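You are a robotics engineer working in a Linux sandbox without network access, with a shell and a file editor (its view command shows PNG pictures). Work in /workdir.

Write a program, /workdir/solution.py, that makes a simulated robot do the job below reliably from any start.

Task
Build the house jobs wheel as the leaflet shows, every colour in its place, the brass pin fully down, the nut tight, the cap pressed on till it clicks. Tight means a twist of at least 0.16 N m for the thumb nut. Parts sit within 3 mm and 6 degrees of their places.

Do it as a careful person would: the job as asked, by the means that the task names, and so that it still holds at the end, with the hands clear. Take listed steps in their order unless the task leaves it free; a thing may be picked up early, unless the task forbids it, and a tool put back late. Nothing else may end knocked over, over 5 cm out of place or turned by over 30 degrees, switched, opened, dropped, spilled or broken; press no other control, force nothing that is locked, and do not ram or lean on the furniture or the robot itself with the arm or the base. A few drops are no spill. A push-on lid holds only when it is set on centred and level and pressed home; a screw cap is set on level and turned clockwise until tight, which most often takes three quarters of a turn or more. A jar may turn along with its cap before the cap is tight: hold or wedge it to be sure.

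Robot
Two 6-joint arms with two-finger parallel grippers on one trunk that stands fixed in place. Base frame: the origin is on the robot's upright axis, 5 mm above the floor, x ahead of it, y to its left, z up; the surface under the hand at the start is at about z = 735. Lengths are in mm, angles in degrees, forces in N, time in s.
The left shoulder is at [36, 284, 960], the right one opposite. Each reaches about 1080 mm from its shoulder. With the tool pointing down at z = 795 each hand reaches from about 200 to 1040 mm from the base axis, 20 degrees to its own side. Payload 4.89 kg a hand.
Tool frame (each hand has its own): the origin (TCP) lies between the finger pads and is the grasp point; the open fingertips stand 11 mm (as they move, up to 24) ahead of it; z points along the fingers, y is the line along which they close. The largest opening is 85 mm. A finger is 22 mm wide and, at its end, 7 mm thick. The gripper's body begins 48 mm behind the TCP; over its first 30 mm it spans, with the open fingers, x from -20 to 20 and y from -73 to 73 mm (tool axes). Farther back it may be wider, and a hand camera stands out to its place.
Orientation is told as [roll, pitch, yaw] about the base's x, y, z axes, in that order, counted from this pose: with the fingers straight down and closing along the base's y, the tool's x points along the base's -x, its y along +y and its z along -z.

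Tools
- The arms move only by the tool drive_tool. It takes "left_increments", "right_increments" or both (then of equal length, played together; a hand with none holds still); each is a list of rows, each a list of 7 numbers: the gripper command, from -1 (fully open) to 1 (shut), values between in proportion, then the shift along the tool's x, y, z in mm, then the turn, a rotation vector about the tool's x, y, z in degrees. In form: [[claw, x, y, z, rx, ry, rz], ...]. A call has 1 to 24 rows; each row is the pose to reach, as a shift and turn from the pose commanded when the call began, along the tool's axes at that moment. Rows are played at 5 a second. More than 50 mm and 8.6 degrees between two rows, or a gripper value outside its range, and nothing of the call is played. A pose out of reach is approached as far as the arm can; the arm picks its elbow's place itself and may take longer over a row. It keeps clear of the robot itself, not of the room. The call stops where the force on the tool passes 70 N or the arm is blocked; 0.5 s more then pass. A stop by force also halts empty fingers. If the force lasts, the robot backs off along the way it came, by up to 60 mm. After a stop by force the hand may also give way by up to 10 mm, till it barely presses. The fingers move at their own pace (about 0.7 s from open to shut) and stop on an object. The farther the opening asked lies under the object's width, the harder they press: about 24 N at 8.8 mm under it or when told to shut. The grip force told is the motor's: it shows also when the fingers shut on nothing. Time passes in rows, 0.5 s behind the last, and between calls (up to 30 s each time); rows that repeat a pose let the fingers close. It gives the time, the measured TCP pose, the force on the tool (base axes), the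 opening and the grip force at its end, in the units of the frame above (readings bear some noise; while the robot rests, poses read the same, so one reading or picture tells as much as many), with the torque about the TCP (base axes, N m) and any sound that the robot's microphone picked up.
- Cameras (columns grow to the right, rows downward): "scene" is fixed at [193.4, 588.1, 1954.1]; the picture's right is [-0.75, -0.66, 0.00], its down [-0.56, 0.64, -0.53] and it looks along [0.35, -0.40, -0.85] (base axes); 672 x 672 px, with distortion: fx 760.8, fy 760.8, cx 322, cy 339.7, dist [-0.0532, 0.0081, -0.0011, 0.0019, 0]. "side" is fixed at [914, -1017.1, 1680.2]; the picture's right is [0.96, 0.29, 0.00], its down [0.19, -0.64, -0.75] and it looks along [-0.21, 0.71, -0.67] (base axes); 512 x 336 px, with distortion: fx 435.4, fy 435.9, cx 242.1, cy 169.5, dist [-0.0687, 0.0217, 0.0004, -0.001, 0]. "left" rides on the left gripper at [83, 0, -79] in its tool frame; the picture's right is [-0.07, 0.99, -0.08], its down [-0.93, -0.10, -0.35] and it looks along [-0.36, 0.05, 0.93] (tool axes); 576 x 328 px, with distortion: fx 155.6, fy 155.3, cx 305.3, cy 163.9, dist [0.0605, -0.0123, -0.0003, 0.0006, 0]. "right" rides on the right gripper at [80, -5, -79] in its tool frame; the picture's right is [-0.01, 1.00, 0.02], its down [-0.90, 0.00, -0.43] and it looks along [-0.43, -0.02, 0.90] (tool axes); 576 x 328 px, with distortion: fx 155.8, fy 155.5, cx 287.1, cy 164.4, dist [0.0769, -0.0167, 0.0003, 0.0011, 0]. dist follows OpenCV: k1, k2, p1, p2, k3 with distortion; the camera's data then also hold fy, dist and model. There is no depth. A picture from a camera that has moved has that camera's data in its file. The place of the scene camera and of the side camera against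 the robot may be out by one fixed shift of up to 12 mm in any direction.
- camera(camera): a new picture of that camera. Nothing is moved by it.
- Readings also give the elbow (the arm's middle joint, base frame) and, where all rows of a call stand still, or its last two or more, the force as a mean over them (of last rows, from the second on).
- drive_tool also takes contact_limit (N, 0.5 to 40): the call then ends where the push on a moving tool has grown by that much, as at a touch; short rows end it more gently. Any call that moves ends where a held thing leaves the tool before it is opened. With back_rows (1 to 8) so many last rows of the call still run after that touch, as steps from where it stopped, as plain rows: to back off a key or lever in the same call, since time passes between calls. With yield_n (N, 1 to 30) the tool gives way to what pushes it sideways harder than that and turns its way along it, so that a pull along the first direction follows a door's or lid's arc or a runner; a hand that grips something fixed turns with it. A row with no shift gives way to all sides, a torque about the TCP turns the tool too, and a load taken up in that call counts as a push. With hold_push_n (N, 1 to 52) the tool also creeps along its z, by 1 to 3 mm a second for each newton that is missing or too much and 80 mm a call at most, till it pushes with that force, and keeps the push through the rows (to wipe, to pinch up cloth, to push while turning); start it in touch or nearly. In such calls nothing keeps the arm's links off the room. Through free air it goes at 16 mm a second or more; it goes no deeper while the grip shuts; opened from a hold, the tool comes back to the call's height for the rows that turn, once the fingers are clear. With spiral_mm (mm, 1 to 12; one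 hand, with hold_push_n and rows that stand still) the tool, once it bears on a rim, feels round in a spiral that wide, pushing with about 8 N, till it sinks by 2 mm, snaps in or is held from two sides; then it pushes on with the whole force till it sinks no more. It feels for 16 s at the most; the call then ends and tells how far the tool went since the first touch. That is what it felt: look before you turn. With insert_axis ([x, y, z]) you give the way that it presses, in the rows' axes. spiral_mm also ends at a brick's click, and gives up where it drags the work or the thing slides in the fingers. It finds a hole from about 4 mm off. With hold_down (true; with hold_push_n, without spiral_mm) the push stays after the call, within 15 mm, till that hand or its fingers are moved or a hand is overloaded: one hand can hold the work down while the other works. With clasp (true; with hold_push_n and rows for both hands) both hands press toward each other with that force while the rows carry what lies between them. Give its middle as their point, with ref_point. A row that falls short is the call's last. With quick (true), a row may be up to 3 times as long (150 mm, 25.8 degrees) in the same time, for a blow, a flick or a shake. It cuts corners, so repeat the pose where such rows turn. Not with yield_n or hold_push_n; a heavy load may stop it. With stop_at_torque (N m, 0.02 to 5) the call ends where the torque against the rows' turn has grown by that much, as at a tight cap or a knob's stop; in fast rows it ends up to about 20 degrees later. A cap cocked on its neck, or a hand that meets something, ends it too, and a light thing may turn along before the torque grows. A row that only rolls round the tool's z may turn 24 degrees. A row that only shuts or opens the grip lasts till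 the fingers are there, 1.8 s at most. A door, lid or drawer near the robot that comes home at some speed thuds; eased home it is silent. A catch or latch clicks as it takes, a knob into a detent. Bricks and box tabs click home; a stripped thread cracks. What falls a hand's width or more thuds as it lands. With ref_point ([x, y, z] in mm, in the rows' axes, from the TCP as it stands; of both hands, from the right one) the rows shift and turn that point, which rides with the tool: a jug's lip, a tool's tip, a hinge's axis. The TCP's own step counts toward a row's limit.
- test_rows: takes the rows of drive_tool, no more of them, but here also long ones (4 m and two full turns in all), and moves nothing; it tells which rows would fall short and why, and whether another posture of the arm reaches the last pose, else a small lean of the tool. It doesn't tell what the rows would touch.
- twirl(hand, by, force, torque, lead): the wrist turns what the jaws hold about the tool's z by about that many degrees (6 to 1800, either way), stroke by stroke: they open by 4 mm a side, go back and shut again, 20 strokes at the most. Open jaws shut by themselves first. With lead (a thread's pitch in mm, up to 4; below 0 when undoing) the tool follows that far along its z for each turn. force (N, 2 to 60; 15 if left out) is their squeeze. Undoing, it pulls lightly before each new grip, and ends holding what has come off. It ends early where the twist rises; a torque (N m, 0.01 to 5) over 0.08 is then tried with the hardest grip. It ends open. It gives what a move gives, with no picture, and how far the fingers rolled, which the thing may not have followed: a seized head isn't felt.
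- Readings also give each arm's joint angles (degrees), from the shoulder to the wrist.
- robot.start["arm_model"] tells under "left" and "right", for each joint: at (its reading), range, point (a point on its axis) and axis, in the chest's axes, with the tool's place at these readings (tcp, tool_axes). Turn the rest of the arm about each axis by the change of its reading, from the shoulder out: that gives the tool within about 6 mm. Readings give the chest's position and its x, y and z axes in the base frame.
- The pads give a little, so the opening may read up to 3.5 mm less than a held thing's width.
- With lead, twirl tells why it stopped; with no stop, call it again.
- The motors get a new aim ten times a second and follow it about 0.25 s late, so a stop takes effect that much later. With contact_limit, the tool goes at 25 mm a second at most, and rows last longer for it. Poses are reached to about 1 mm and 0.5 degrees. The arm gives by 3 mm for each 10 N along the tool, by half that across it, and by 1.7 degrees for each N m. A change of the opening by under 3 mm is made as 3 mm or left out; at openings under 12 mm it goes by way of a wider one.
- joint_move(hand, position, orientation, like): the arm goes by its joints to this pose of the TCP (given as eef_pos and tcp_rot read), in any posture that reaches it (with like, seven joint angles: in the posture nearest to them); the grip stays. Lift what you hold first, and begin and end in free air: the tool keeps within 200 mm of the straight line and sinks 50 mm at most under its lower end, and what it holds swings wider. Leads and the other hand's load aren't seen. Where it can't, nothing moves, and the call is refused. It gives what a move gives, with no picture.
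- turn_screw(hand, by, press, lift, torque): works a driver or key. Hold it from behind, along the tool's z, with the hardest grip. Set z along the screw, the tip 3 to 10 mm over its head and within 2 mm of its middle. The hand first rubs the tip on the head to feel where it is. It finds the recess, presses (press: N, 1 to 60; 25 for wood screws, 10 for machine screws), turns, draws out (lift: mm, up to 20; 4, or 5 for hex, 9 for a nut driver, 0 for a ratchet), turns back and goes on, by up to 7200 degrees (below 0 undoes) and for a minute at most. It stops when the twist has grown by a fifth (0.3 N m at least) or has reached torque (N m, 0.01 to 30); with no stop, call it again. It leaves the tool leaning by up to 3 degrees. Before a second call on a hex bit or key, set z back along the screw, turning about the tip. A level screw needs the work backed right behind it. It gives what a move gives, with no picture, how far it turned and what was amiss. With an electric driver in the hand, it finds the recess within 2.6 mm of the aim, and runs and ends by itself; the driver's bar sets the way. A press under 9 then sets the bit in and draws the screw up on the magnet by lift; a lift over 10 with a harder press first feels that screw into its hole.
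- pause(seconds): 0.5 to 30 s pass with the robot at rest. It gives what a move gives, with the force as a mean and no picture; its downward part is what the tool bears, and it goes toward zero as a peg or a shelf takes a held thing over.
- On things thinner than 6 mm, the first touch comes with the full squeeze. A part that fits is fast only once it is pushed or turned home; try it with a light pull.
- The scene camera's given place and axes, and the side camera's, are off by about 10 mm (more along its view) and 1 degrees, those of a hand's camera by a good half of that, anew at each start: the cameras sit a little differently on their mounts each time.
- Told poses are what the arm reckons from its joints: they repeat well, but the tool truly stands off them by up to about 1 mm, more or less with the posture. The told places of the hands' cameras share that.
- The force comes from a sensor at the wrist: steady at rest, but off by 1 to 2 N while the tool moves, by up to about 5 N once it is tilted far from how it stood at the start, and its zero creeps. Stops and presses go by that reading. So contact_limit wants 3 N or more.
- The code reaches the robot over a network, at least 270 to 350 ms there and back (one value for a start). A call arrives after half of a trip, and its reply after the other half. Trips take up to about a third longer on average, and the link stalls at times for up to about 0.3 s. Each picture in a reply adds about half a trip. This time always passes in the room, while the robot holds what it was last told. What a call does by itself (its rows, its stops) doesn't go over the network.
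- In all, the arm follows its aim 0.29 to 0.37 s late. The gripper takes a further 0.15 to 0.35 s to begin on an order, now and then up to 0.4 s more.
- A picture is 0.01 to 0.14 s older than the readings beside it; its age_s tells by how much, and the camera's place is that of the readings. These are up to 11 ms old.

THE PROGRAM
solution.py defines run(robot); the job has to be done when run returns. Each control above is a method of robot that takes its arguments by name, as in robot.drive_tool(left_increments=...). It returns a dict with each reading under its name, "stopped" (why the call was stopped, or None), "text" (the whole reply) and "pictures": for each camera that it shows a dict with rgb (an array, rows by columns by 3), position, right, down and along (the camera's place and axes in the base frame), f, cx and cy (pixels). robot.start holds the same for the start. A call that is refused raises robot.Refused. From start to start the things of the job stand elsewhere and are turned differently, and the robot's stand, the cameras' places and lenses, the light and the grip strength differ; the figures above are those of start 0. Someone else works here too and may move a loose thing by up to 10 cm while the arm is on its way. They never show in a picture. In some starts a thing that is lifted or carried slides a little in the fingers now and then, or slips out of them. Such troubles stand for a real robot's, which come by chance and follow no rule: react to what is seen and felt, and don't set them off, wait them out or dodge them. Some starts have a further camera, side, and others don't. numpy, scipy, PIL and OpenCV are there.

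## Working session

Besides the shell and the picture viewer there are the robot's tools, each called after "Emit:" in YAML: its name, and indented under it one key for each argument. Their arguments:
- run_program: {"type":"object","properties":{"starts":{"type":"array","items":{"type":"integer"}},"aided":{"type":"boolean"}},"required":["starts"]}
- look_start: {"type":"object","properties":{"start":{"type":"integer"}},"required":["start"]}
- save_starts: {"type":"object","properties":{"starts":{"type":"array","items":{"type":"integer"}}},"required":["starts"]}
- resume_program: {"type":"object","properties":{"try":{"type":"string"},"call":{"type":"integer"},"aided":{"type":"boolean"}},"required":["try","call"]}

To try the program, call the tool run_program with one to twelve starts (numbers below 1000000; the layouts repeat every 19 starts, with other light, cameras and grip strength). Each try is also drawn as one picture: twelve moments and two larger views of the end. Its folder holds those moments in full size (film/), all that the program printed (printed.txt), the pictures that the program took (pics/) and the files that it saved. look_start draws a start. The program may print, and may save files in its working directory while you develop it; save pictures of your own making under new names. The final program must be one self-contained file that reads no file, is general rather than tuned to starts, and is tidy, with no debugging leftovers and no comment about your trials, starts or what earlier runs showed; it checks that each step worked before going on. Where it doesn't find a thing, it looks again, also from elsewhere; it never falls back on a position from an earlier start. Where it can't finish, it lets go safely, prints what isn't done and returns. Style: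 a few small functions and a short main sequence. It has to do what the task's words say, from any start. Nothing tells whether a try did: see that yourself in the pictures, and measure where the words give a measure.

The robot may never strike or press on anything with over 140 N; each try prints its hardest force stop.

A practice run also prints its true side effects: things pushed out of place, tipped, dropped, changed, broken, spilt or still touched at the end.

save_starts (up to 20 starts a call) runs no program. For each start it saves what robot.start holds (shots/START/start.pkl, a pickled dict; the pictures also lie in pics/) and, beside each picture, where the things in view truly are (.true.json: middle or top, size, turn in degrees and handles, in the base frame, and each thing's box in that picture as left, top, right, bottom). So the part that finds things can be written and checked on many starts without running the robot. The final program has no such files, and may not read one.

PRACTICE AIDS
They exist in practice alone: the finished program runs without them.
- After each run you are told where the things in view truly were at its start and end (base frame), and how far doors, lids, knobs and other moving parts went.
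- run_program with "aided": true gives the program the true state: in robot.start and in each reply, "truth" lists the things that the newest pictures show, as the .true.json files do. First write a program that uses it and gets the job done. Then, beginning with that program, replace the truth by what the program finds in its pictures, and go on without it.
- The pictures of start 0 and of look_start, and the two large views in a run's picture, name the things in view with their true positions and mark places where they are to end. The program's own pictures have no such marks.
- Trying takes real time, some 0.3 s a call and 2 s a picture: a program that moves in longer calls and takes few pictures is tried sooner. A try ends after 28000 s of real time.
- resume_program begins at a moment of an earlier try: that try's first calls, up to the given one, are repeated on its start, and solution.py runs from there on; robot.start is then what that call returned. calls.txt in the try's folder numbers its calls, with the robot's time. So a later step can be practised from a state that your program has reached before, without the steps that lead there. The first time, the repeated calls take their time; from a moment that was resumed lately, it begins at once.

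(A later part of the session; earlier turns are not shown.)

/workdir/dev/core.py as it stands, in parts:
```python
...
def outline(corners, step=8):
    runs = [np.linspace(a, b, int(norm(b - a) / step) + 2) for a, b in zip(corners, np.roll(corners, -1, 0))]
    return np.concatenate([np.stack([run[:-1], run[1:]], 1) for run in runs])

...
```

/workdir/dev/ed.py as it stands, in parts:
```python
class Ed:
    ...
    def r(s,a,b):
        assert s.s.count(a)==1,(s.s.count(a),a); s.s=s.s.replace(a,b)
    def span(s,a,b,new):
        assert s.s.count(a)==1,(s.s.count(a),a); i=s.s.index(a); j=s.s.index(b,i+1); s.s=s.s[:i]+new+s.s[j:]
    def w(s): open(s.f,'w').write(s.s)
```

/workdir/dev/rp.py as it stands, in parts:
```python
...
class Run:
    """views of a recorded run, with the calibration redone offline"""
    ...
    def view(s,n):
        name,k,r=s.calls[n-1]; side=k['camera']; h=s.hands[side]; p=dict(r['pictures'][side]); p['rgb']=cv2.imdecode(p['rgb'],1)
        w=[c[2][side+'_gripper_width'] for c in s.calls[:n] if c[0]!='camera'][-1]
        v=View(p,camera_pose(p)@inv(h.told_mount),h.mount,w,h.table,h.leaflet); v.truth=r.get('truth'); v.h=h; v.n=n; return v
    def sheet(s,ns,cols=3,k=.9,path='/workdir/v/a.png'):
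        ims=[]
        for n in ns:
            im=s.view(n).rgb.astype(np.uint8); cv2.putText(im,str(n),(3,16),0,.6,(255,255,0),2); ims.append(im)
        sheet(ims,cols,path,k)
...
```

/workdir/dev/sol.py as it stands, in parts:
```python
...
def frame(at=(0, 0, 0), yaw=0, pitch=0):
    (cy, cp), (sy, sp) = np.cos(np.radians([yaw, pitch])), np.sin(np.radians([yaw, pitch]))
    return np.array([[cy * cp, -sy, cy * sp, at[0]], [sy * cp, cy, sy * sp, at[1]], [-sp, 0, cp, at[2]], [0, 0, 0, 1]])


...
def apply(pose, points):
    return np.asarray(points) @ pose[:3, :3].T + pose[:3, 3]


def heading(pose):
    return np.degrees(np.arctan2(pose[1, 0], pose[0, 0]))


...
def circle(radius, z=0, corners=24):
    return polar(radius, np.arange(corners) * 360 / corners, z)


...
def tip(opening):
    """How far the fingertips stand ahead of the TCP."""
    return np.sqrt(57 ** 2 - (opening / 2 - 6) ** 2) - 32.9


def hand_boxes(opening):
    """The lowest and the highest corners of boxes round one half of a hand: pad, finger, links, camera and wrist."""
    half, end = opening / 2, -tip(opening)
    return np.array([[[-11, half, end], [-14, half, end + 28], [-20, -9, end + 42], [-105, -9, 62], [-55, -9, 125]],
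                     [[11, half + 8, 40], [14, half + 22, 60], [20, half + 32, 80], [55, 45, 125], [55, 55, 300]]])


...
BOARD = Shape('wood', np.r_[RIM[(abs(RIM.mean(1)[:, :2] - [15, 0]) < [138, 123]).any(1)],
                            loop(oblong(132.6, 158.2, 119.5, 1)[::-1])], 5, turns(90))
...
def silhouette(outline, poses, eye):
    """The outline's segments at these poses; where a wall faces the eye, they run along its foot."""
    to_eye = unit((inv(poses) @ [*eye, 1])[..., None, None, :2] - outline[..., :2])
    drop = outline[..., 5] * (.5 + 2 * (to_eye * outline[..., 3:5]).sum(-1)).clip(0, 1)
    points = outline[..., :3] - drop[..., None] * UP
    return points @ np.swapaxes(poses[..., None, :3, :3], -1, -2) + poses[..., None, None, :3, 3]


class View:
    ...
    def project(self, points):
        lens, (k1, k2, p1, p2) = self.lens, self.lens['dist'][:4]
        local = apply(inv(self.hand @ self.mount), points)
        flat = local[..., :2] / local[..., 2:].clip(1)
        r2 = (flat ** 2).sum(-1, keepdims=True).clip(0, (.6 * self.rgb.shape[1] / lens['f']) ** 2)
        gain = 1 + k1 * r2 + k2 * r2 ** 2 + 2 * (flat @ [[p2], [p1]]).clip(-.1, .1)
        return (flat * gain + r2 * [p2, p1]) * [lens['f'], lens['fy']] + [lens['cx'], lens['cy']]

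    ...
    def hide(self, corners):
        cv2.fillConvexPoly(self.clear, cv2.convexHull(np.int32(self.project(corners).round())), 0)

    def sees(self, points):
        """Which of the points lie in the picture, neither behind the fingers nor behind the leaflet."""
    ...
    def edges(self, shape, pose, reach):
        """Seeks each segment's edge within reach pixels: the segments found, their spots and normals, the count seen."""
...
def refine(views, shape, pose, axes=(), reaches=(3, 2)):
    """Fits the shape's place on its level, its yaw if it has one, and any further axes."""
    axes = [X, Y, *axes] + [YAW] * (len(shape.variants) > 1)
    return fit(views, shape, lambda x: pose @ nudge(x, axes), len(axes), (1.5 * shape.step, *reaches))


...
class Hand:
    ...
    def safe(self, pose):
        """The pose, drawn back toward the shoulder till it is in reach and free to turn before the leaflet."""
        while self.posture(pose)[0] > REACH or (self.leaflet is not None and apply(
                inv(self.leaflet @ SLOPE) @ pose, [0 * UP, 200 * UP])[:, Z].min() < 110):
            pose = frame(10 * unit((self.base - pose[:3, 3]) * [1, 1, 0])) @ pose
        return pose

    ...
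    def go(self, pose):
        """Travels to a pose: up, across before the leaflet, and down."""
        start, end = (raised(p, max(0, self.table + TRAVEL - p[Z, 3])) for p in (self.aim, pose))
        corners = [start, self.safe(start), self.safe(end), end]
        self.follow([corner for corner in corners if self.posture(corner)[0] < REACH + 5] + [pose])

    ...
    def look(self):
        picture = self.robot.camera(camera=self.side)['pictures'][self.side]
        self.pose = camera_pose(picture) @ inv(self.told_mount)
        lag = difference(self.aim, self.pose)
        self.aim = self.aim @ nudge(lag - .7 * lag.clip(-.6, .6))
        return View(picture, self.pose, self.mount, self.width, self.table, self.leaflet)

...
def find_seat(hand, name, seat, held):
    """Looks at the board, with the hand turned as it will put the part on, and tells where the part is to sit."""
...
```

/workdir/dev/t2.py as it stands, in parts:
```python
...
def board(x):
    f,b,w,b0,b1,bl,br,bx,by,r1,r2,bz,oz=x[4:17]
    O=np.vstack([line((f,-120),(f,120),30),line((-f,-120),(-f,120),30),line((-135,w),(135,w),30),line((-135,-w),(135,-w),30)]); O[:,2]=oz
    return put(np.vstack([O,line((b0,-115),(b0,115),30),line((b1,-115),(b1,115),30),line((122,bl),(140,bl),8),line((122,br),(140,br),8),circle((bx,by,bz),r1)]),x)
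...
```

```bash
cd /workdir/dev && cat tail.py mk.sh ed.py rp.py u.py; ls /workdir /workdir/runs | tail -60
```

```text
# ======== debugging wrapper
import pickle as _pickle, time as _time, traceback as _tb
np.set_printoptions(precision=2, suppress=True, linewidth=200)
_run, _S = run, dict(truth=[], name='', clock=0, n=0)
_LOG = []
_NAME = {'teal plate': 'dishes plate', 'black plate': 'bins plate', 'orange plate': 'hob plate', 'purple plate': 'alarms plate', 'spacer': 'spacer', 'wheel': 'rota wheel', 'pin': 'stop pin', 'washer': 'washer', 'nut': 'thumb nut', 'cap': 'end cap'}
def _fmt(w):
    if isinstance(w, (float, np.floating)): return '%.2f' % w
    if isinstance(w, tuple): return '(' + ' '.join(map(_fmt, w)) + ')'
    return str(w)
def log(*words):
    if words[0] == '=====': _S['name'] = words[1]
    _LOG.append('%4d %5.0f ' % (_S['n'], _S['clock']) + ' '.join(map(_fmt, words)))
def check(what, pose):
    c = apply(pose, PARTS[_S['name']].height / 2 * UP + [-9.3 * ('plate' in _S['name']), 0, 0])
    T = [t for t in _S['truth'] if t['name'] == _NAME.get(_S['name'], 'room peg')]
    if T:
        t = min(T, key=lambda t: norm(t['centre'] - c)); log('  truth-' + what, t['centre'] - c, t['centre'], 'yaw', t['yaw'], 'tilt', t['tilt'], [b['centre'][:2] + [b['yaw']] for b in _S['truth'] if b['name'] == 'jobs board'])
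class _Robot:
    def __init__(s, robot): s.r, s.start, s.Refused, s.calls = robot, robot.start, robot.Refused, []
    def __getattr__(s, name):
        def call(**k):
            r = getattr(s.r, name)(**k); _S['n'] += 1
            keep = dict(r)
            if name == 'camera':
                _S['truth'] = r.get('truth') or []
                keep['pictures'] = {c: {**p, 'rgb': cv2.imencode('.png', p['rgb'])[1]} for c, p in r['pictures'].items()}
            else:
                _S['clock'] = r['clock']; side = 'left' if 'left_increments' in k or k.get('hand') == 'left' else 'right'
                ex = [l for l in r['text'].split('\n') if not l.startswith(('left', 'right', 'chest', 'clock'))]
                if ex or len(k) > 1:
                    log('    >', side[0], {a: b for a, b in k.items() if 'incr' not in a and 'axis' not in a}, r[side + '_eef_pos'], 'F', r[side + '_ft_force'], 'Tz', r[side + '_torque'][2], 'w', r[side + '_gripper_width'], ' | '.join(ex).replace("the force on the tool changed by as much as was asked; the commanded pose now lies on the row's line, as far along as the tool got", 'CONTACT')[:230])
            s.calls.append((name, k, keep)); return r
        return call
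def run(robot):
    t0 = _time.time(); w = _Robot(robot)
    try: _run(w)
    except Exception: print(_tb.format_exc()[-900:])
    _pickle.dump((robot.start, w.calls), open('calls.pkl', 'wb')); open('log.txt', 'w').write('\n'.join(_LOG) + '\n')
    print('real', round(_time.time() - t0), 'clock', _S['clock'], 'troubles', sum('TROUBLE' in l for l in _LOG), 'spirals', sum('spiral_mm' in l for l in _LOG))
cd /workdir/dev && cat sol.py tail.py > ../solution.py && python -c "import ast;ast.parse(open('../solution.py').read())"
class Ed:
    def __init__(s,f='/workdir/dev/sol.py'): s.f=f; s.s=open(f).read()
    def r(s,a,b):
        assert s.s.count(a)==1,(s.s.count(a),a); s.s=s.s.replace(a,b)
    def span(s,a,b,new):
        assert s.s.count(a)==1,(s.s.count(a),a); i=s.s.index(a); j=s.s.index(b,i+1); s.s=s.s[:i]+new+s.s[j:]
    def w(s): open(s.f,'w').write(s.s)
import sys,pickle,importlib.util,numpy as np,cv2,glob,time,re
np.set_printoptions(precision=2,suppress=True,linewidth=170)
import sol
from sol import *
from u import sheet
class Run:
    """views of a recorded run, with the calibration redone offline"""
    def __init__(s,name):
        s.dir=glob.glob('/workdir/runs/'+name)[0]; s.start,s.calls=pickle.load(open(s.dir+'/calls.pkl','rb')); s.log=open(s.dir+'/log.txt').read().split('\n')
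        s.hands={d:Hand(s,d) for d in('left','right')}; num=lambda l:[float(x) for x in re.findall(r'-?\d+\.?\d*',l)]
        for l in s.log:
            if ' calibrated ' in l:
                x=num(l); h=s.hands[s.calls[int(x[0])-1][1]['camera']]
                if x[3]>.8: h.board=frame(x[4:7],x[7])@nudge([100*x[8]-100],[SCALE]); h.mount=h.told_mount@nudge(x[9:15]); h.table=x[6]-14*x[8]
            if ' leaflet 0' in l:
                x=num(l)[-6:]
                for h in s.hands.values(): h.leaflet=frame(x[:3],x[3])@nudge([x[4]/4.4-100],[SCALE])
    def pics(s,a=1,b=9999): return [i+1 for i,c in enumerate(s.calls) if c[0]=='camera' and a<=i+1<=b]
    def view(s,n):
        name,k,r=s.calls[n-1]; side=k['camera']; h=s.hands[side]; p=dict(r['pictures'][side]); p['rgb']=cv2.imdecode(p['rgb'],1)
        w=[c[2][side+'_gripper_width'] for c in s.calls[:n] if c[0]!='camera'][-1]
        v=View(p,camera_pose(p)@inv(h.told_mount),h.mount,w,h.table,h.leaflet); v.truth=r.get('truth'); v.h=h; v.n=n; return v
    def sheet(s,ns,cols=3,k=.9,path='/workdir/v/a.png'):
        ims=[]
        for n in ns:
            im=s.view(n).rgb.astype(np.uint8); cv2.putText(im,str(n),(3,16),0,.6,(255,255,0),2); ims.append(im)
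        sheet(ims,cols,path,k)
def show(v,seg,half=None,size=220,text=''):
    uv=v.project(seg); c=(uv.min((0,1))+uv.max((0,1)))/2; half=half or np.ptp(uv,axis=(0,1)).max()*.75+4
    s=size/2/half; g=(np.arange(size)-size/2)/s
    im=np.nan_to_num(v.pixels(np.stack(np.meshgrid(g,g),-1)+c)).clip(0,255).astype(np.uint8)
    for m,ok in zip((uv.mean(1)-c)*s+size/2,v.sees(seg.mean(1))): cv2.circle(im,tuple(np.round(m).astype(int).tolist()),1,(255,0,255) if ok else (0,120,255),-1)
    cv2.putText(im,text,(3,14),0,.42,(255,255,0),1); return im
import pickle, cv2, numpy as np, glob
def load(run):
    f=sorted(glob.glob(f'/workdir/runs/{run}*/log.pkl')+glob.glob(f'/workdir/runs/{run}*/*/log.pkl'))[-1]
    return pickle.load(open(f,'rb'))
def sheet(ims, cols, path='/workdir/v/a.png', k=1, rgb=True):
    ims=[cv2.resize(np.ascontiguousarray(i),None,fx=k,fy=k,interpolation=cv2.INTER_CUBIC if k>1 else cv2.INTER_AREA) if k!=1 else i for i in ims]
    ims=[np.dstack([i]*3) if i.ndim==2 else i for i in ims]
    h=max(i.shape[0] for i in ims); w=max(i.shape[1] for i in ims)
    rows=(len(ims)+cols-1)//cols
    S=np.zeros((rows*h,cols*w,3),np.uint8)
    for n,i in enumerate(ims):
        S[n//cols*h:n//cols*h+i.shape[0], n%cols*w:n%cols*w+i.shape[1]]=np.clip(i,0,255)
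    cv2.imwrite(path,S[:,:,::-1] if rgb else S)
def proj(p,X):
    X=np.asarray(X,float); A=np.array([p['right'],p['down'],p['along']]); c=(X-p['position'])@A.T
    x,y=c[...,0]/c[...,2],c[...,1]/c[...,2]; k1,k2,p1,p2,_=p['dist']; r=x*x+y*y; g=1+k1*r+k2*r*r
    return np.stack([p['cx']+p['f']*(x*g+2*p1*x*y+p2*(r+2*x*x)), p['cy']+p['fy']*(y*g+p1*(r+2*y*y)+2*p2*x*y)],-1)
def facing(p,X,half=25,k=6):
    X=np.array(X,float); d=X-p['position']; d/=np.linalg.norm(d); u=np.cross(d,[0,0,1]); u/=np.linalg.norm(u); v=np.cross(d,u)
    g=np.arange(-half*k,half*k)/k
    P=X+g[None,:,None]*u+g[:,None,None]*v
    m=proj(p,P).astype(np.float32)
    im=cv2.remap(p['rgb'],m,None,cv2.INTER_CUBIC)
    cv2.putText(im,'%d'%np.degrees(np.arcsin(-d[2])),(3,14),0,.5,(255,255,0),1)
    return im
/workdir:
dev
lst.py
pics
runs
shots
solution.py
start0
v

/workdir/runs:
003_start0
004_start0
005_start0
006_start1
006_start13
006_start2
007_start1
007_start7
008_start11
008_start14
008_start21
008_start22
008_start23
008_start25
008_start27
008_start28
008_start29
008_start31
008_start34
008_start5
009_start0
009_start21
009_start23
```

```bash
cd /workdir/dev && python - <<'E'
from ed import Ed
e=Ed()
e.span('def hand_boxes','def room','''def hand_boxes(opening):
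    """The low and the high corners of boxes round one half of a hand: pad, finger, links, palm, camera and wrist."""
    half, end = opening / 2, -tip(opening)
    low = [-11, half, end], [-14, half, end + 28], [-20, half, end + 42], [-20, -9, end + 42], [-105, -9, 62], [-55, -9, 125]
    high = [11, half + 8, 40], [14, half + 22, 60], [20, half + 32, 80], [20, half + 9, 80], [55, 45, 125], [55, 55, 300]
    return np.array([low, high])


''')
e.r('''            if hand.opening == 0 and hand.width > 4:''','''            if hand.opening == 0 and hand.width > 4 and 'left the tool' not in hand.reply['text']:''')
e.w()
E
sh mk.sh
```

```text
(no output)
```

Emit:
run_program:
  starts: [0,2,4,5,6,9]
  aided: true

```text
start 0: the program ran to its end; ended at 528 s after 270 calls; force stops 0; side effects: none; picture: runs/010_start0/film.png
truly, at the start (base frame, mm): jobs board middle [678.0, 77.0, 770.0], turned -93.0 degrees; dishes plate middle [443.0, 299.0, 739.0], turned -14.0 degrees; bins plate middle [707.0, 303.0, 739.0], turned 90.0 degrees; hob plate middle [606.0, 319.0, 739.0], turned -57.0 degrees; alarms plate middle [846.0, 365.0, 739.0], turned 82.0 degrees; spacer middle [799.0, -405.0, 739.0], turned -133.0 degrees; rota wheel middle [731.0, -204.0, 745.0], turned -67.0 degrees; washer middle [412.0, -228.0, 737.0], turned -10.0 degrees; room peg middle [738.0, -440.0, 751.0], turned 155.0 degrees; room peg middle [808.0, -320.0, 751.0], turned 13.0 degrees; room peg middle [512.0, -233.0, 751.0], turned -98.0 degrees; room peg middle [472.0, -53.0, 751.0], turned 7.0 degrees; stop pin middle [751.0, -341.0, 753.0], turned -9.0 degrees; thumb nut middle [570.0, -451.0, 741.0], turned -104.0 degrees; end cap middle [917.0, -342.0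, 742.0], turned 11.0 degrees; peg holder middle [602.0, -276.0, 743.0], turned -74.0 degrees
truly, at the end (base frame, mm): jobs board middle [678.0, 77.0, 770.0], turned -93.0 degrees; dishes plate middle [751.0, 74.0, 752.0], turned -93.0 degrees; bins plate middle [659.0, -9.0, 752.0], turned 177.0 degrees; hob plate middle [577.0, 82.0, 752.0], turned 87.0 degrees; alarms plate middle [668.0, 165.0, 752.0], turned -3.0 degrees; spacer middle [799.0, -412.0, 739.0], turned -127.0 degrees; rota wheel middle [731.0, -204.0, 745.0], turned -67.0 degrees; washer middle [412.0, -228.0, 737.0], turned -10.0 degrees; room peg middle [738.0, -440.0, 751.0], turned 155.0 degrees; room peg middle [808.0, -320.0, 751.0], turned 13.0 degrees; room peg middle [512.0, -233.0, 751.0], turned -98.0 degrees; room peg middle [472.0, -53.0, 751.0], turned 7.0 degrees; stop pin middle [751.0, -341.0, 753.0], turned -9.0 degrees; thumb nut middle [570.0, -451.0, 741.0], turned -104.0 degrees; end cap middle [917.0, -342.0, 742.0], turned 11.0 degrees; peg holder middle [602.0, -276.0, 743.0], turned -74.0 degrees
Not done: spacer, wheel, pin, washer, nut, cap, blue peg, green peg, yellow peg, red peg (the spacer could not be fitted).
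real 400 clock 527.4 troubles 7 spirals 0

start 2: the program ran to its end; ended at 298 s after 143 calls; force stops 0; side effects: none; picture: runs/010_start2/film.png
truly, at the start (base frame, mm): jobs board middle [685.0, -27.0, 779.0], turned -77.0 degrees; dishes plate middle [734.0, 252.0, 747.0], turned -84.0 degrees; bins plate middle [622.0, 220.0, 747.0], turned -92.0 degrees; hob plate middle [838.0, 328.0, 747.0], turned -97.0 degrees; alarms plate middle [449.0, 108.0, 747.0], turned -167.0 degrees; spacer middle [899.0, -393.0, 747.0], turned -82.0 degrees; rota wheel middle [772.0, -303.0, 753.0], turned -80.0 degrees; washer middle [682.0, -474.0, 745.0], turned -169.0 degrees; room peg middle [417.0, -285.0, 759.0], turned 11.0 degrees; room peg middle [415.0, -97.0, 759.0], turned 173.0 degrees; room peg middle [811.0, -412.0, 759.0], turned 17.0 degrees; room peg middle [767.0, -465.0, 759.0], turned 161.0 degrees; stop pin middle [644.0, -368.0, 761.0], turned -29.0 degrees; thumb nut middle [450.0, -153.0, 750.0], turned 129.0 degrees; end cap middle [633.0, -278.0, 750.0], turned -48.0 degrees; peg holder middle [529.0, -354.0, 751.0], turned -89.0 degrees
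truly, at the end (base frame, mm): jobs board middle [683.0, -27.0, 779.0], turned -77.0 degrees; dishes plate middle [755.0, -11.0, 761.0], turned -77.0 degrees; bins plate middle [622.0, 220.0, 747.0], turned -92.0 degrees; hob plate middle [838.0, 328.0, 747.0], turned -97.0 degrees; alarms plate middle [470.0, 16.0, 747.0], turned -101.0 degrees; spacer middle [899.0, -393.0, 747.0], turned -82.0 degrees; rota wheel middle [772.0, -303.0, 753.0], turned -80.0 degrees; washer middle [682.0, -474.0, 745.0], turned -169.0 degrees; room peg middle [417.0, -285.0, 759.0], turned 11.0 degrees; room peg middle [415.0, -97.0, 759.0], turned 173.0 degrees; room peg middle [811.0, -412.0, 759.0], turned 17.0 degrees; room peg middle [767.0, -465.0, 759.0], turned 161.0 degrees; stop pin middle [644.0, -368.0, 761.0], turned -29.0 degrees; thumb nut middle [450.0, -153.0, 750.0], turned 129.0 degrees; end cap middle [633.0, -278.0, 750.0], turned -48.0 degrees; peg holder middle [529.0, -354.0, 751.0], turned -89.0 degrees
Not done: black plate, orange plate, purple plate, spacer, wheel, pin, washer, nut, cap, blue peg, green peg, yellow peg, red peg (the purple plate could not be fitted).
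real 208 clock 297.8 troubles 4 spirals 0

start 4: the program ran to its end; ended at 308 s after 152 calls; force stops 0; side effects: none; picture: runs/010_start4/film.png
truly, at the start (base frame, mm): jobs board middle [663.0, 57.0, 784.0], turned -104.0 degrees; alarms plate middle [752.0, 381.0, 752.0], turned 81.0 degrees; bins plate middle [906.0, 368.0, 752.0], turned 10.0 degrees; hob plate middle [504.0, 311.0, 752.0], turned -91.0 degrees; dishes plate middle [632.0, 353.0, 752.0], turned 75.0 degrees; spacer middle [748.0, -476.0, 752.0], turned 109.0 degrees; rota wheel middle [703.0, -197.0, 758.0], turned -95.0 degrees; washer middle [639.0, -303.0, 750.0], turned -176.0 degrees; room peg middle [452.0, -40.0, 764.0], turned 44.0 degrees; room peg middle [853.0, -355.0, 764.0], turned -174.0 degrees; room peg middle [432.0, -296.0, 764.0], turned 21.0 degrees; room peg middle [781.0, -318.0, 764.0], turned 106.0 degrees; stop pin middle [902.0, -330.0, 766.0], turned -127.0 degrees; thumb nut middle [989.0, -246.0, 755.0], turned -1.0 degrees; end cap middle [715.0, -318.0, 755.0], turned 125.0 degrees; peg holder middle [532.0, -222.0, 757.0], turned -102.0 degrees
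truly, at the end (base frame, mm): jobs board middle [663.0, 57.0, 784.0], turned -103.0 degrees; alarms plate middle [734.0, 40.0, 766.0], turned -104.0 degrees; bins plate middle [906.0, 368.0, 752.0], turned 10.0 degrees; hob plate middle [504.0, 311.0, 752.0], turned -91.0 degrees; dishes plate middle [646.0, 352.0, 752.0], turned 77.0 degrees; spacer middle [748.0, -476.0, 752.0], turned 109.0 degrees; rota wheel middle [703.0, -197.0, 758.0], turned -95.0 degrees; washer middle [639.0, -303.0, 750.0], turned -176.0 degrees; room peg middle [452.0, -40.0, 764.0], turned 44.0 degrees; room peg middle [853.0, -355.0, 764.0], turned -174.0 degrees; room peg middle [432.0, -296.0, 764.0], turned 21.0 degrees; room peg middle [781.0, -318.0, 764.0], turned 106.0 degrees; stop pin middle [902.0, -330.0, 766.0], turned -127.0 degrees; thumb nut middle [989.0, -246.0, 755.0], turned -1.0 degrees; end cap middle [715.0, -318.0, 755.0], turned 125.0 degrees; peg holder middle [532.0, -222.0, 757.0], turned -102.0 degrees
Not done: teal plate, black plate, orange plate, spacer, wheel, pin, washer, nut, cap, blue peg, green peg, yellow peg, red peg (the teal plate could not be fitted).
real 226 clock 307.7 troubles 4 spirals 0

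start 5: the program ran to its end; ended at 293 s after 142 calls; force stops 0; side effects: rw dishes was dropped, not set down; picture: runs/010_start5/film.png
truly, at the start (base frame, mm): jobs board middle [655.0, 72.0, 772.0], turned -95.0 degrees; alarms plate middle [881.0, 325.0, 737.0], turned 6.0 degrees; bins plate middle [425.0, 413.0, 737.0], turned 53.0 degrees; hob plate middle [608.0, 355.0, 737.0], turned -86.0 degrees; dishes plate middle [693.0, 332.0, 737.0], turned -101.0 degrees; spacer middle [437.0, -363.0, 737.0], turned -22.0 degrees; rota wheel middle [739.0, -193.0, 744.0], turned -81.0 degrees; washer middle [690.0, -411.0, 735.0], turned 50.0 degrees; room peg middle [412.0, -184.0, 750.0], turned -46.0 degrees; room peg middle [726.0, -361.0, 750.0], turned -30.0 degrees; room peg middle [501.0, -296.0, 750.0], turned -102.0 degrees; room peg middle [608.0, -181.0, 750.0], turned 170.0 degrees; stop pin middle [530.0, -225.0, 752.0], turned -91.0 degrees; thumb nut middle [658.0, -309.0, 740.0], turned 75.0 degrees; end cap middle [935.0, -218.0, 740.0], turned 28.0 degrees; peg holder middle [562.0, -235.0, 742.0], turned -91.0 degrees
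truly, at the end (base frame, mm): jobs board middle [655.0, 72.0, 772.0], turned -95.0 degrees; alarms plate middle [737.0, 66.0, 752.0], turned -95.0 degrees; bins plate middle [425.0, 413.0, 737.0], turned 53.0 degrees; hob plate middle [608.0, 355.0, 737.0], turned -86.0 degrees; dishes plate middle [677.0, 280.0, 746.0], turned -91.0 degrees; spacer middle [437.0, -363.0, 737.0], turned -22.0 degrees; rota wheel middle [739.0, -193.0, 744.0], turned -81.0 degrees; washer middle [690.0, -411.0, 735.0], turned 50.0 degrees; room peg middle [412.0, -184.0, 750.0], turned -46.0 degrees; room peg middle [726.0, -361.0, 750.0], turned -30.0 degrees; room peg middle [501.0, -296.0, 750.0], turned -102.0 degrees; room peg middle [608.0, -181.0, 750.0], turned 170.0 degrees; stop pin middle [530.0, -225.0, 752.0], turned -91.0 degrees; thumb nut middle [658.0, -309.0, 740.0], turned 75.0 degrees; end cap middle [935.0, -218.0, 740.0], turned 28.0 degrees; peg holder middle [562.0, -235.0, 742.0], turned -91.0 degrees
Not done: teal plate, black plate, orange plate, spacer, wheel, pin, washer, nut, cap, blue peg, green peg, yellow peg, red peg (the left arm was held up).
real 198 clock 293.2 troubles 4 spirals 0

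start 6: the program ran to its end; ended at 298 s after 159 calls; force stops 0; side effects: rw dishes was dropped, not set down; picture: runs/010_start6/film.png
truly, at the start (base frame, mm): jobs board middle [657.0, -5.0, 773.0], turned -103.0 degrees; alarms plate middle [906.0, 279.0, 743.0], turned 135.0 degrees; bins plate middle [456.0, 271.0, 743.0], turned -73.0 degrees; hob plate middle [707.0, 281.0, 743.0], turned 103.0 degrees; dishes plate middle [547.0, 290.0, 743.0], turned 115.0 degrees; spacer middle [366.0, -208.0, 743.0], turned -41.0 degrees; rota wheel middle [754.0, -312.0, 749.0], turned 178.0 degrees; washer middle [462.0, -335.0, 741.0], turned 173.0 degrees; room peg middle [510.0, -217.0, 754.0], turned 144.0 degrees; room peg middle [654.0, -455.0, 754.0], turned -176.0 degrees; room peg middle [907.0, -318.0, 754.0], turned -174.0 degrees; room peg middle [449.0, 123.0, 754.0], turned 32.0 degrees; stop pin middle [614.0, -198.0, 756.0], turned 92.0 degrees; thumb nut middle [894.0, -429.0, 745.0], turned 101.0 degrees; end cap middle [414.0, -275.0, 745.0], turned 27.0 degrees; peg holder middle [599.0, -355.0, 747.0], turned -109.0 degrees
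truly, at the end (base frame, mm): jobs board middle [657.0, -5.0, 773.0], turned -103.0 degrees; alarms plate middle [728.0, -21.0, 756.0], turned -103.0 degrees; bins plate middle [456.0, 271.0, 743.0], turned -73.0 degrees; hob plate middle [707.0, 281.0, 743.0], turned 103.0 degrees; dishes plate middle [616.0, 72.0, 761.0], turned 37.0 degrees; spacer middle [366.0, -208.0, 743.0], turned -41.0 degrees; rota wheel middle [754.0, -312.0, 749.0], turned 178.0 degrees; washer middle [462.0, -335.0, 741.0], turned 173.0 degrees; room peg middle [510.0, -217.0, 754.0], turned 144.0 degrees; room peg middle [654.0, -455.0, 754.0], turned -176.0 degrees; room peg middle [907.0, -318.0, 754.0], turned -174.0 degrees; room peg middle [449.0, 123.0, 754.0], turned 32.0 degrees; stop pin middle [614.0, -198.0, 756.0], turned 92.0 degrees; thumb nut middle [894.0, -429.0, 745.0], turned 101.0 degrees; end cap middle [414.0, -275.0, 745.0], turned 27.0 degrees; peg holder middle [599.0, -355.0, 747.0], turned -109.0 degrees
Not done: teal plate, black plate, orange plate, spacer, wheel, pin, washer, nut, cap, blue peg, green peg, yellow peg, red peg (the teal plate was not found).
real 198 clock 297.6 troubles 1 spirals 0

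start 9: the program ran to its end; ended at 305 s after 151 calls; force stops 0; side effects: none; picture: runs/010_start9/film.png
truly, at the start (base frame, mm): jobs board middle [646.0, -90.0, 770.0], turned -103.0 degrees; dishes plate middle [391.0, 108.0, 736.0], turned 7.0 degrees; bins plate middle [864.0, 203.0, 736.0], turned -73.0 degrees; hob plate middle [775.0, 156.0, 736.0], turned -106.0 degrees; alarms plate middle [633.0, 189.0, 736.0], turned -101.0 degrees; spacer middle [509.0, -563.0, 736.0], turned 4.0 degrees; rota wheel middle [696.0, -349.0, 743.0], turned -81.0 degrees; washer middle [846.0, -458.0, 734.0], turned 127.0 degrees; room peg middle [823.0, -544.0, 749.0], turned 25.0 degrees; room peg middle [543.0, -548.0, 749.0], turned -107.0 degrees; room peg middle [661.0, -540.0, 749.0], turned 56.0 degrees; room peg middle [451.0, -276.0, 749.0], turned -67.0 degrees; stop pin middle [866.0, -400.0, 751.0], turned 23.0 degrees; thumb nut middle [719.0, -547.0, 739.0], turned -126.0 degrees; end cap middle [691.0, -518.0, 739.0], turned -24.0 degrees; peg holder middle [569.0, -410.0, 741.0], turned -76.0 degrees
truly, at the end (base frame, mm): jobs board middle [646.0, -90.0, 770.0], turned -103.0 degrees; dishes plate middle [723.0, -108.0, 751.0], turned -103.0 degrees; bins plate middle [864.0, 203.0, 736.0], turned -73.0 degrees; hob plate middle [775.0, 156.0, 736.0], turned -106.0 degrees; alarms plate middle [638.0, 188.0, 736.0], turned -102.0 degrees; spacer middle [509.0, -563.0, 736.0], turned 4.0 degrees; rota wheel middle [696.0, -349.0, 743.0], turned -81.0 degrees; washer middle [846.0, -458.0, 734.0], turned 127.0 degrees; room peg middle [823.0, -544.0, 749.0], turned 25.0 degrees; room peg middle [543.0, -548.0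, 749.0], turned -107.0 degrees; room peg middle [661.0, -540.0, 749.0], turned 56.0 degrees; room peg middle [451.0, -276.0, 749.0], turned -67.0 degrees; stop pin middle [866.0, -400.0, 751.0], turned 23.0 degrees; thumb nut middle [719.0, -547.0, 739.0], turned -126.0 degrees; end cap middle [691.0, -518.0, 739.0], turned -24.0 degrees; peg holder middle [569.0, -410.0, 741.0], turned -76.0 degrees
Not done: black plate, orange plate, purple plate, spacer, wheel, pin, washer, nut, cap, blue peg, green peg, yellow peg, red peg (the purple plate could not be fitted).
real 213 clock 304.7 troubles 4 spirals 0
```

```bash
cd /workdir/runs; sed -n '4,$p' 010_start2/log.txt | cut -c1-200 | head -70; grep -h TROUBLE 010_start*/log.txt | cut -c12- | sort | uniq -c
```

```text
  19    41 drawing [0.44 0.68 0.67 0.3 ] 0.15 (blue red yellow green)
  48    91 calibrated 0.72 1.00 [670.88 -30.01 756.26] 12.96 0.9756 [ 2.71 -2.52 -4.07 -0.   -0.26 -0.48]
  62   116 ===== teal plate
  64   120 seek teal plate 0.59 [742. 252.] 0.54 [744.52 253.22] [1.] 
  64   120 plan 4.51 (2.68 270 0) (276.22 0 0.00)
  66   125 close [1. 1.] [ 0.04 -0.27 -0.63  0.    0.    0.02]
  66   125   truth-part [-1.53 -0.11  0.  ] [734.0, 252.0, 747.0] yaw -84.00 tilt 0 [[685.0, -27.0, -77.0]]
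  68   130     > l {'contact_limit': 4} [745.2, 252.9, 765.8] F [0.2, -1.0, 0.9] Tz 0.00 w 56.40 
  70   133 in hand [1.] [ 1.56 -0.36  0.22] [0.35 1.52 0.  ] 44.50
  72   137 board [0.92] [ 0.43 -0.27 -0.  ]
  73   137 in hand [0.93] [ 1.45 -0.51  0.07] [0.5  1.41 0.  ] 44.50
  75   140 in hand [1.] [0.05 0.15 0.02] [-0.14  0.05  0.  ] 44.50
  75   140   truth-held [-1.77  0.76  0.55] [758.0, -9.0, 776.0] yaw -77.00 tilt 0 [[685.0, -27.0, -77.0]]
  77   144     > l {'contact_limit': 4} [766.8, -8.0, 785.4] F [0.2, -0.4, -0.4] Tz -0.04 w 44.50 stopped in row 5 (left hand): CONTACT
  78   146     > l {'hold_push_n': 7} [766.7, -8.0, 779.3] F [-2.9, 0.2, 8.3] Tz 0.02 w 44.50 
  78   146 insert [-0.42 -0.13 -0.06]
  79   148     > l {'contact_limit': 4} [766.7, -8.0, 779.3] F [0.0, 0.6, 1.4] Tz 0.00 w 44.50 stopped in row 1 (left hand): CONTACT
  79   148 insert [-0.42 -0.13 -0.06]
  82   152 sits [0.95] [-3.05  0.04 -0.22]
  82   152   truth-part [-4.67 -1.16  0.35] [755.0, -11.0, 761.0] yaw -77.00 tilt 0 [[683.0, -27.0, -77.0]]
  82   152 ===== purple plate
  84   156 seek purple plate 0.61 [450. 100.] 0.55 [451.65  98.71] [1.] 
  84   156 plan 5.83 (1.27 90 0) (193.42 0 0.00)
  86   162 close [1. 0.] [ 0.18  0.12 -1.14  0.    0.   -0.01]
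  86   162 TROUBLE the part has moved
  87   165 ===== purple plate
  89   171 seek purple plate 0.61 [450. 100.] 0.54 [413.55  31.26] [0.98] 
  91   174 plan 5.59 (1.52 90 0) (191.84 0 0.00)
  93   180 close [1. 1.] [ 0.23 -0.17 -0.64  0.    0.    0.01]
  93   180   truth-part [-0.3   0.95  0.  ] [411.0, 41.0, 747.0] yaw -168.00 tilt 0 [[683.0, -27.0, -77.0]]
  95   185     > l {'contact_limit': 4} [413.4, 30.8, 766.1] F [0.2, 0.0, 0.5] Tz -0.02 w 57.20 
  97   188 in hand [1.] [ 1.62 -0.22  0.08] [ 0.22  1.58 -0.  ] 44.50
 100   196 board [0.7] [-2.04  0.45  0.09]
 102   198 board [0.71] [0.18 0.14 0.  ]
 104   201 board [0.72] [-0.32 -0.16 -0.02]
 104   201 TROUBLE the board was lost from sight
 107   212     > l {'contact_limit': 4} [413.0, 31.0, 766.4] F [-0.7, 0.4, 4.2] Tz -0.03 w 44.50 
 108   214 ===== purple plate
 110   220 seek purple plate 0.61 [450. 100.] 0.53 [412.23  36.44] [0.98] 
 112   223 plan 5.60 (1.51 90 0) (192.04 0 0.00)
 114   229 close [1. 1.] [ 0.28 -0.23 -0.63  0.    0.   -0.04]
 114   229   truth-part [0.11 0.74 0.  ] [410.0, 46.0, 747.0] yaw -168.00 tilt 0 [[683.0, -27.0, -77.0]]
 116   234     > l {'contact_limit': 4} [411.8, 36.2, 766.1] F [0.4, -0.5, 0.2] Tz 0.00 w 58.00 
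 118   236 in hand [1.] [ 1.6  -0.15  0.17] [ 0.14  1.56 -0.  ] 44.50
 121   245 board [0.71] [0.37 0.2  0.02]
 123   247 board [0.73] [-0.09 -0.1   0.03]
 125   249 board [0.75] [-0.05  0.05 -0.07]
 125   249 TROUBLE the board was lost from sight
 128   261     > l {'contact_limit': 4} [411.7, 36.6, 768.7] F [0.2, -0.2, 1.5] Tz -0.01 w 44.50 stopped in row 7 (left hand): CONTACT
 129   262 ===== purple plate
 131   269 seek purple plate 0.61 [450. 100.] 0.54 [411.22  42.2 ] [1.] 
 133   272 plan 5.61 (1.50 90 0) (192.32 0 0.00)
 135   278 close [1. 1.] [ 0.27 -0.3  -0.57  0.    0.   -0.02]
 135   278   truth-part [-0.65  0.99  0.  ] [408.0, 52.0, 747.0] yaw -168.00 tilt 0 [[683.0, -27.0, -77.0]]
 137   283     > l {'contact_limit': 4} [410.8, 41.3, 766.3] F [0.3, -0.1, 0.1] Tz 0.01 w 58.00 
 139   286 in hand [1.] [ 1.65 -0.4  -0.2 ] [ 0.38  1.61 -0.  ] 44.50
 140   290     > l {} [498.3, 10.1, 893.7] F [-0.6, 0.2, 0.0] Tz -0.01 w 12.50 heard: thud | stopped in row 14 (left hand): the held thing left the tool; the commanded pose is now the measured one
 140   290 TROUBLE the left arm was held up
     20 TROUBLE the board was lost from sight
      3 TROUBLE the left arm was held up
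      1 TROUBLE the part has moved
```

```bash
cd /workdir/runs; for s in 5 6; do echo == $s; grep -B9 -A6 "left the tool" 010_start$s/log.txt | cut -c1-200; done; echo == 0; grep -n -A60 "===== spacer" 010_start0/log.txt | cut -c1-200 | head -30; grep -c "left the tool" 010_start*/log.txt
```

```text
== 5
  95   183 TROUBLE the board was lost from sight
  97   191     > l {'contact_limit': 4} [704.4, 329.6, 757.9] F [0.5, -0.4, 1.0] Tz 0.03 w 48.30 stopped in row 7 (left hand): CONTACT
  98   193 ===== teal plate
 100   198 seek teal plate 0.63 [702. 328.] 0.53 [706.07 330.28] [1.] 
 100   198 plan 3.66 (2.54 90 0) (259.45 0 0.00)
 102   204 close [1. 1.] [-0.08 -0.48  0.39  0.    0.   -0.  ]
 102   204   truth-part [-1.09  0.49  0.19] [695.0, 332.0, 737.0] yaw -101.00 tilt 0 [[655.0, 72.0, -95.0]]
 104   209     > l {'contact_limit': 4} [705.8, 330.0, 754.8] F [0.5, -0.1, 0.1] Tz 0.01 w 60.50 
 106   212 in hand [0.84] [ 1.64 -0.38  0.5 ] [ 0.4   1.76 -0.  ] 48.30
 107   214     > l {} [705.6, 328.6, 881.8] F [0.1, -1.0, 0.4] Tz 0.00 w 33.20 stopped in row 5 (left hand): the held thing left the tool; the commanded pose is now the measured one
 107   214 TROUBLE the left arm was held up
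 108   216 ===== teal plate
 110   222 seek teal plate 0.63 [702. 328.] 0.54 [711.66 327.87] [1.] 
 110   222 plan 3.77 (2.44 90 0) (256.14 0 0.00)
 112   227 close [1. 1.] [-0.37 -0.34  0.52  0.    0.   -0.  ]
 112   227   truth-part [-1.5   1.11  0.19] [700.0, 331.0, 737.0] yaw -104.00 tilt 0 [[655.0, 72.0, -95.0]]
--
 127   260 plan 3.75 (2.45 90 0) (256.48 0 0.00)
 129   266 close [1. 1.] [-0.25 -0.48  0.41  0.    0.   -0.01]
 129   266   truth-part [-1.52  0.89  0.19] [702.0, 331.0, 737.0] yaw -104.00 tilt 0 [[655.0, 72.0, -95.0]]
 131   271     > l {'contact_limit': 4} [714.0, 328.3, 755.3] F [0.6, -0.3, 0.4] Tz 0.01 w 60.50 
 133   273 in hand [0.93] [ 1.58 -0.28  0.52] [ 0.3  1.7 -0. ] 48.30
 135   279 board [0.76] [0.25 0.12 0.  ]
 137   281 board [0.7] [0.17 0.13 0.01]
 139   284 board [0.73] [-0.13 -0.22  0.02]
 139   284 TROUBLE the board was lost from sight
 140   288     > l {} [693.3, 282.9, 897.8] F [-0.4, -0.5, -0.1] Tz 0.00 w 11.20 stopped in row 12 (left hand): the held thing left the tool; the commanded pose is now the measured one
== 6
  83   160 sits [0.95] [0.03 0.33 0.01]
  83   160   truth-part [-1.13 -0.41  0.56] [728.0, -21.0, 756.0] yaw -103.00 tilt 0 [[657.0, -5.0, -103.0]]
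  83   160 ===== teal plate
  85   166 seek teal plate 0.54 [538. 288.] 0.55 [538.25 286.72] [1.] 
  85   166 plan 4.28 (2.40 90 0) (115.00 0 0.00)
  87   172 close [1. 1.] [ 0.11 -0.24 -0.44  0.    0.   -0.12]
  87   172   truth-part [ 0.99 -0.47  0.77] [547.0, 290.0, 743.0] yaw 115.00 tilt 0 [[657.0, -5.0, -103.0]]
  89   177     > l {'contact_limit': 4} [538.7, 286.4, 761.5] F [0.6, 0.2, 0.0] Tz 0.00 w 54.70 
  91   180 in hand [1.] [ 1.22 -0.51 -0.42] [0.48 1.15 0.  ] 42.80
  92   185     > l {} [596.8, 43.6, 890.3] F [0.2, 0.7, 0.1] Tz -0.01 w 12.20 stopped in row 20 (left hand): the held thing left the tool; the commanded pose is now the measured one
  92   185 TROUBLE the left arm was held up
  93   187 ===== teal plate
  95   191 seek teal plate 0.54 [538. 288.] 0 [538. 288.] 0 
  97   194 seek teal plate 0.46 [546. 272.] 0 [546. 272.] 0 
  99   197 seek teal plate 0.44 [530. 308.] 0 [530. 308.] 0 
== 0
115: 199   380 ===== spacer
116- 202   389 seek spacer 0.92 [ 798. -406.] 0.77 [ 798.91 -405.31] [1.] 
117- 202   389 plan 127.63 (0.21 345 0) (345.00 -35 45.00)
118- 204   394 close [1. 1.] [0.06 0.23 0.27 0.   0.   0.  ]
119- 204   394   truth-part [-0.17  0.15  0.51] [799.0, -405.0, 739.0] yaw -133.00 tilt 0 [[678.0, 77.0, -93.0]]
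120- 206   399     > r {'contact_limit': 4} [792.3, -404.0, 761.3] F [1.4, 3.1, -1.4] Tz -0.27 w 40.30 
121- 208   401 in hand [0.96] [ 1.96 -0.86 -0.  ] [ 1.65 -0.3  -1.17] 26.50
122- 210   406 board [0.74] [-4.08 -0.2   0.03]
123- 212   408 board [0.73] [ 4.1  -0.08 -0.04]
124- 214   410 board [0.71] [-6.28  0.04 -0.01]
125- 214   410 TROUBLE the board was lost from sight
126- 216   417     > r {'contact_limit': 4} [792.7, -407.5, 761.5] F [1.8, 3.6, -0.2] Tz -0.29 w 26.50 
127: 217   419 ===== spacer
128- 219   423 seek spacer 0.92 [ 798. -406.] 0.77 [ 799.65 -409.99] [1.] 
129- 219   423 plan 132.32 (0.20 345 0) (345.00 -35 45.00)
130- 221   428 close [1. 1.] [-0.05  0.2   0.37  0.    0.    0.  ]
131- 221   428   truth-part [ 0.14 -0.13  0.55] [800.0, -410.0, 739.0] yaw -127.00 tilt 0 [[678.0, 77.0, -93.0]]
132- 223   433     > r {'contact_limit': 4} [792.4, -408.1, 760.9] F [1.4, 3.4, -1.6] Tz -0.27 w 39.60 
133- 225   435 in hand [0.96] [ 0.53 -0.26 -0.  ] [ 0.44 -0.11 -0.31] 26.50
134- 227   440 board [0.7] [1.77 0.33 0.03]
135- 229   442 board [0.69] [-1.09 -0.46 -0.  ]
136- 231   445 board [0.71] [ 5.08 -0.09 -0.02]
137- 231   445 TROUBLE the board was lost from sight
138- 233   452     > r {'contact_limit': 4} [792.3, -408.4, 761.8] F [1.8, 3.2, -1.2] Tz -0.28 w 26.50 
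139: 234   454 ===== spacer
140- 236   458 seek spacer 0.92 [ 798. -406.] 0.77 [ 799.45 -410.68] [1.] 
141- 236   458 plan 132.31 (0.19 345 0) (345.00 -35 45.00)
142- 238   463 close [1. 1.] [0.01 0.17 0.17 0.   0.   0.  ]
143- 238   463   truth-part [0.43 0.56 0.55] [800.0, -410.0, 739.0] yaw -128.00 tilt 0 [[678.0, 77.0, -93.0]]
144- 240   468     > r {'contact_limit': 4} [791.8, -408.8, 761.8] F [1.2, 3.4, -1.5] Tz -0.28 w 39.20 
010_start0/log.txt:0
010_start2/log.txt:1
010_start4/log.txt:0
010_start5/log.txt:2
010_start6/log.txt:1
010_start9/log.txt:0
```

```bash
cd /workdir/dev; cat > t20.py <<'E'
from rp import *
ims=[]
for name,ns in (('010_start2',[72,100,104]),('010_start0',None)):
    r=Run(name)
    if ns is None: ns=[int(l.split()[0]) for l in r.log if ' board [' in l][-3:]
    for n in ns:
        v=r.view(n); b,sh=refine([v],BOARD,v.h.board)
        im=v.rgb.copy(); im[v.clear==0]*=.6; im=im.astype(np.uint8)
        seg=silhouette(BOARD.outline,b,v.eye); mid=v.project(seg).mean(1); seen=v.sees(seg.mean(1))
        for m in mid[seen]: cv2.circle(im,tuple(np.round(m).astype(int).tolist()),2,(255,0,0),-1)
        o,spots,nn,c=v.edges(BOARD,b,2)
        for m in spots: cv2.circle(im,tuple(np.round(m).astype(int).tolist()),2,(0,255,0),-1)
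        cv2.putText(im,'%d %.2f'%(n,sh[0]),(3,16),0,.6,(255,255,0),2); ims.append(im)
sheet(ims,3,k=1)
E
OMP_NUM_THREADS=1 python t20.py
```

```text
(no output)
```

View /workdir/v/a.png

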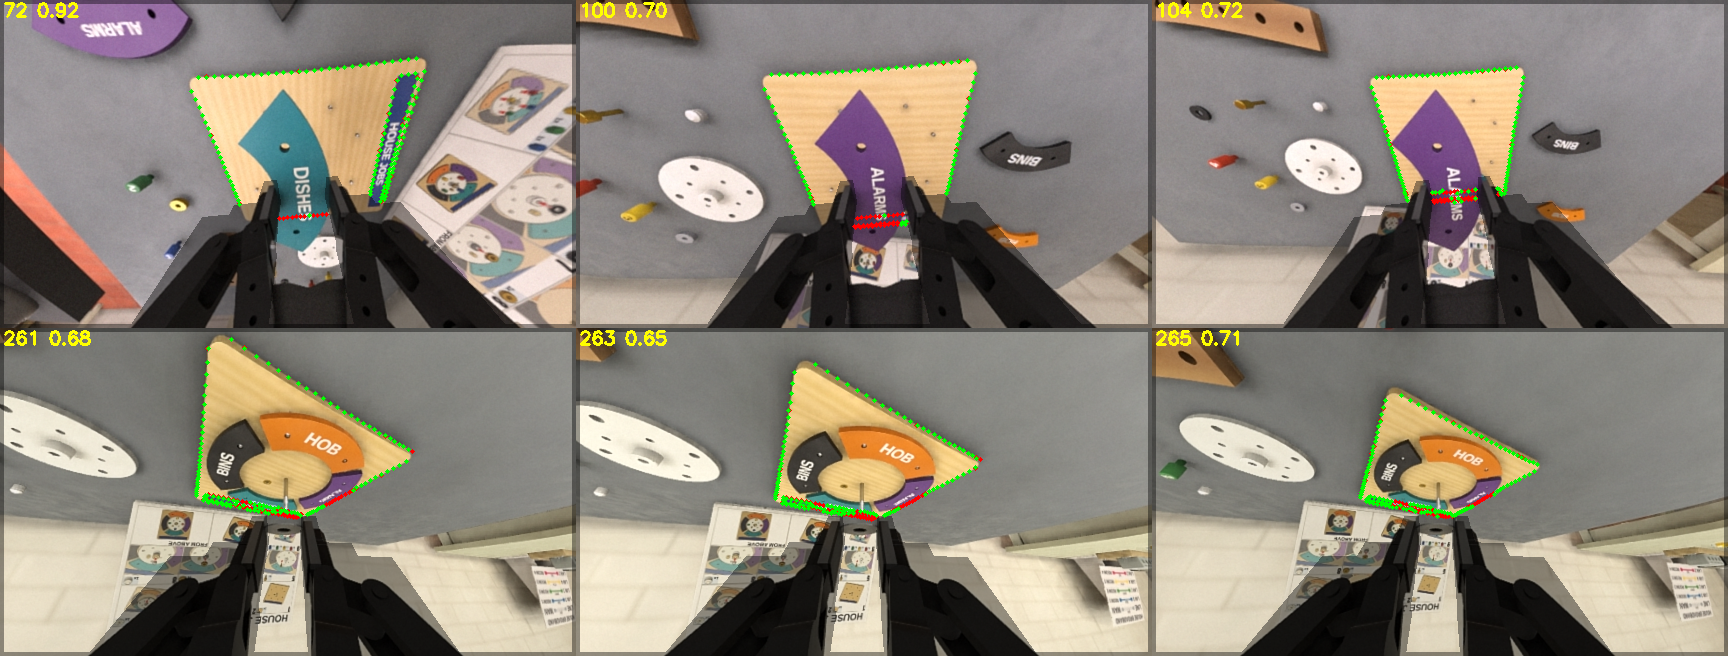

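```bash
cd /workdir/dev && python - <<'E'
from ed import Ed
e=Ed()
e.r("[-20, -9, end + 42], [-105","[-20, -9, 48], [-105")
e.span('def find_seat','        board, share = refine([view], BOARD','''def find_seat(hand, name, seat, shape, held):
    """Looks at the board, with the hand turned as it will put the part on, and tells where the part is to sit."""
    for distance in (140, 170, 220):
        pose = frame(hand.board[:3, 3], heading(hand.board @ seat @ inv(held @ shape.upright)))
        hand.go(hand.safe(pose @ frame([-40, 0, distance])))
        view = hand.look()
        view.hide(apply(view.hand @ held, shell(shape, 3).reshape(-1, 3)))
''')
e.r("find_seat(hand, name, seat, held @ shape.upright)","find_seat(hand, name, seat, shape, held)")
e.r('''def turns(step''','''def shell(shape, margin):
    """Rings round a shape at its foot, at half its height and at its top."""
    rim = shape.outline[shape.outline[:, 0, 6] == 0, 0]
    return np.array([np.c_[rim[:, :2] + margin * rim[:, 3:5], share * rim[:, Z]] for share in (0, .5, 1)])


def turns(step''')
e.span("    rim = shape.outline[shape.outline[:, 0, 6] == 0, 0]\n    for share","    layers = [grid",'''    for ring in shell(shape, 5):
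        cv2.fillPoly(own, [np.int32(view.project(apply(pose, ring)) + .5)], 1)
''')
e.w()
E
sh mk.sh
```

```text
(no output)
```

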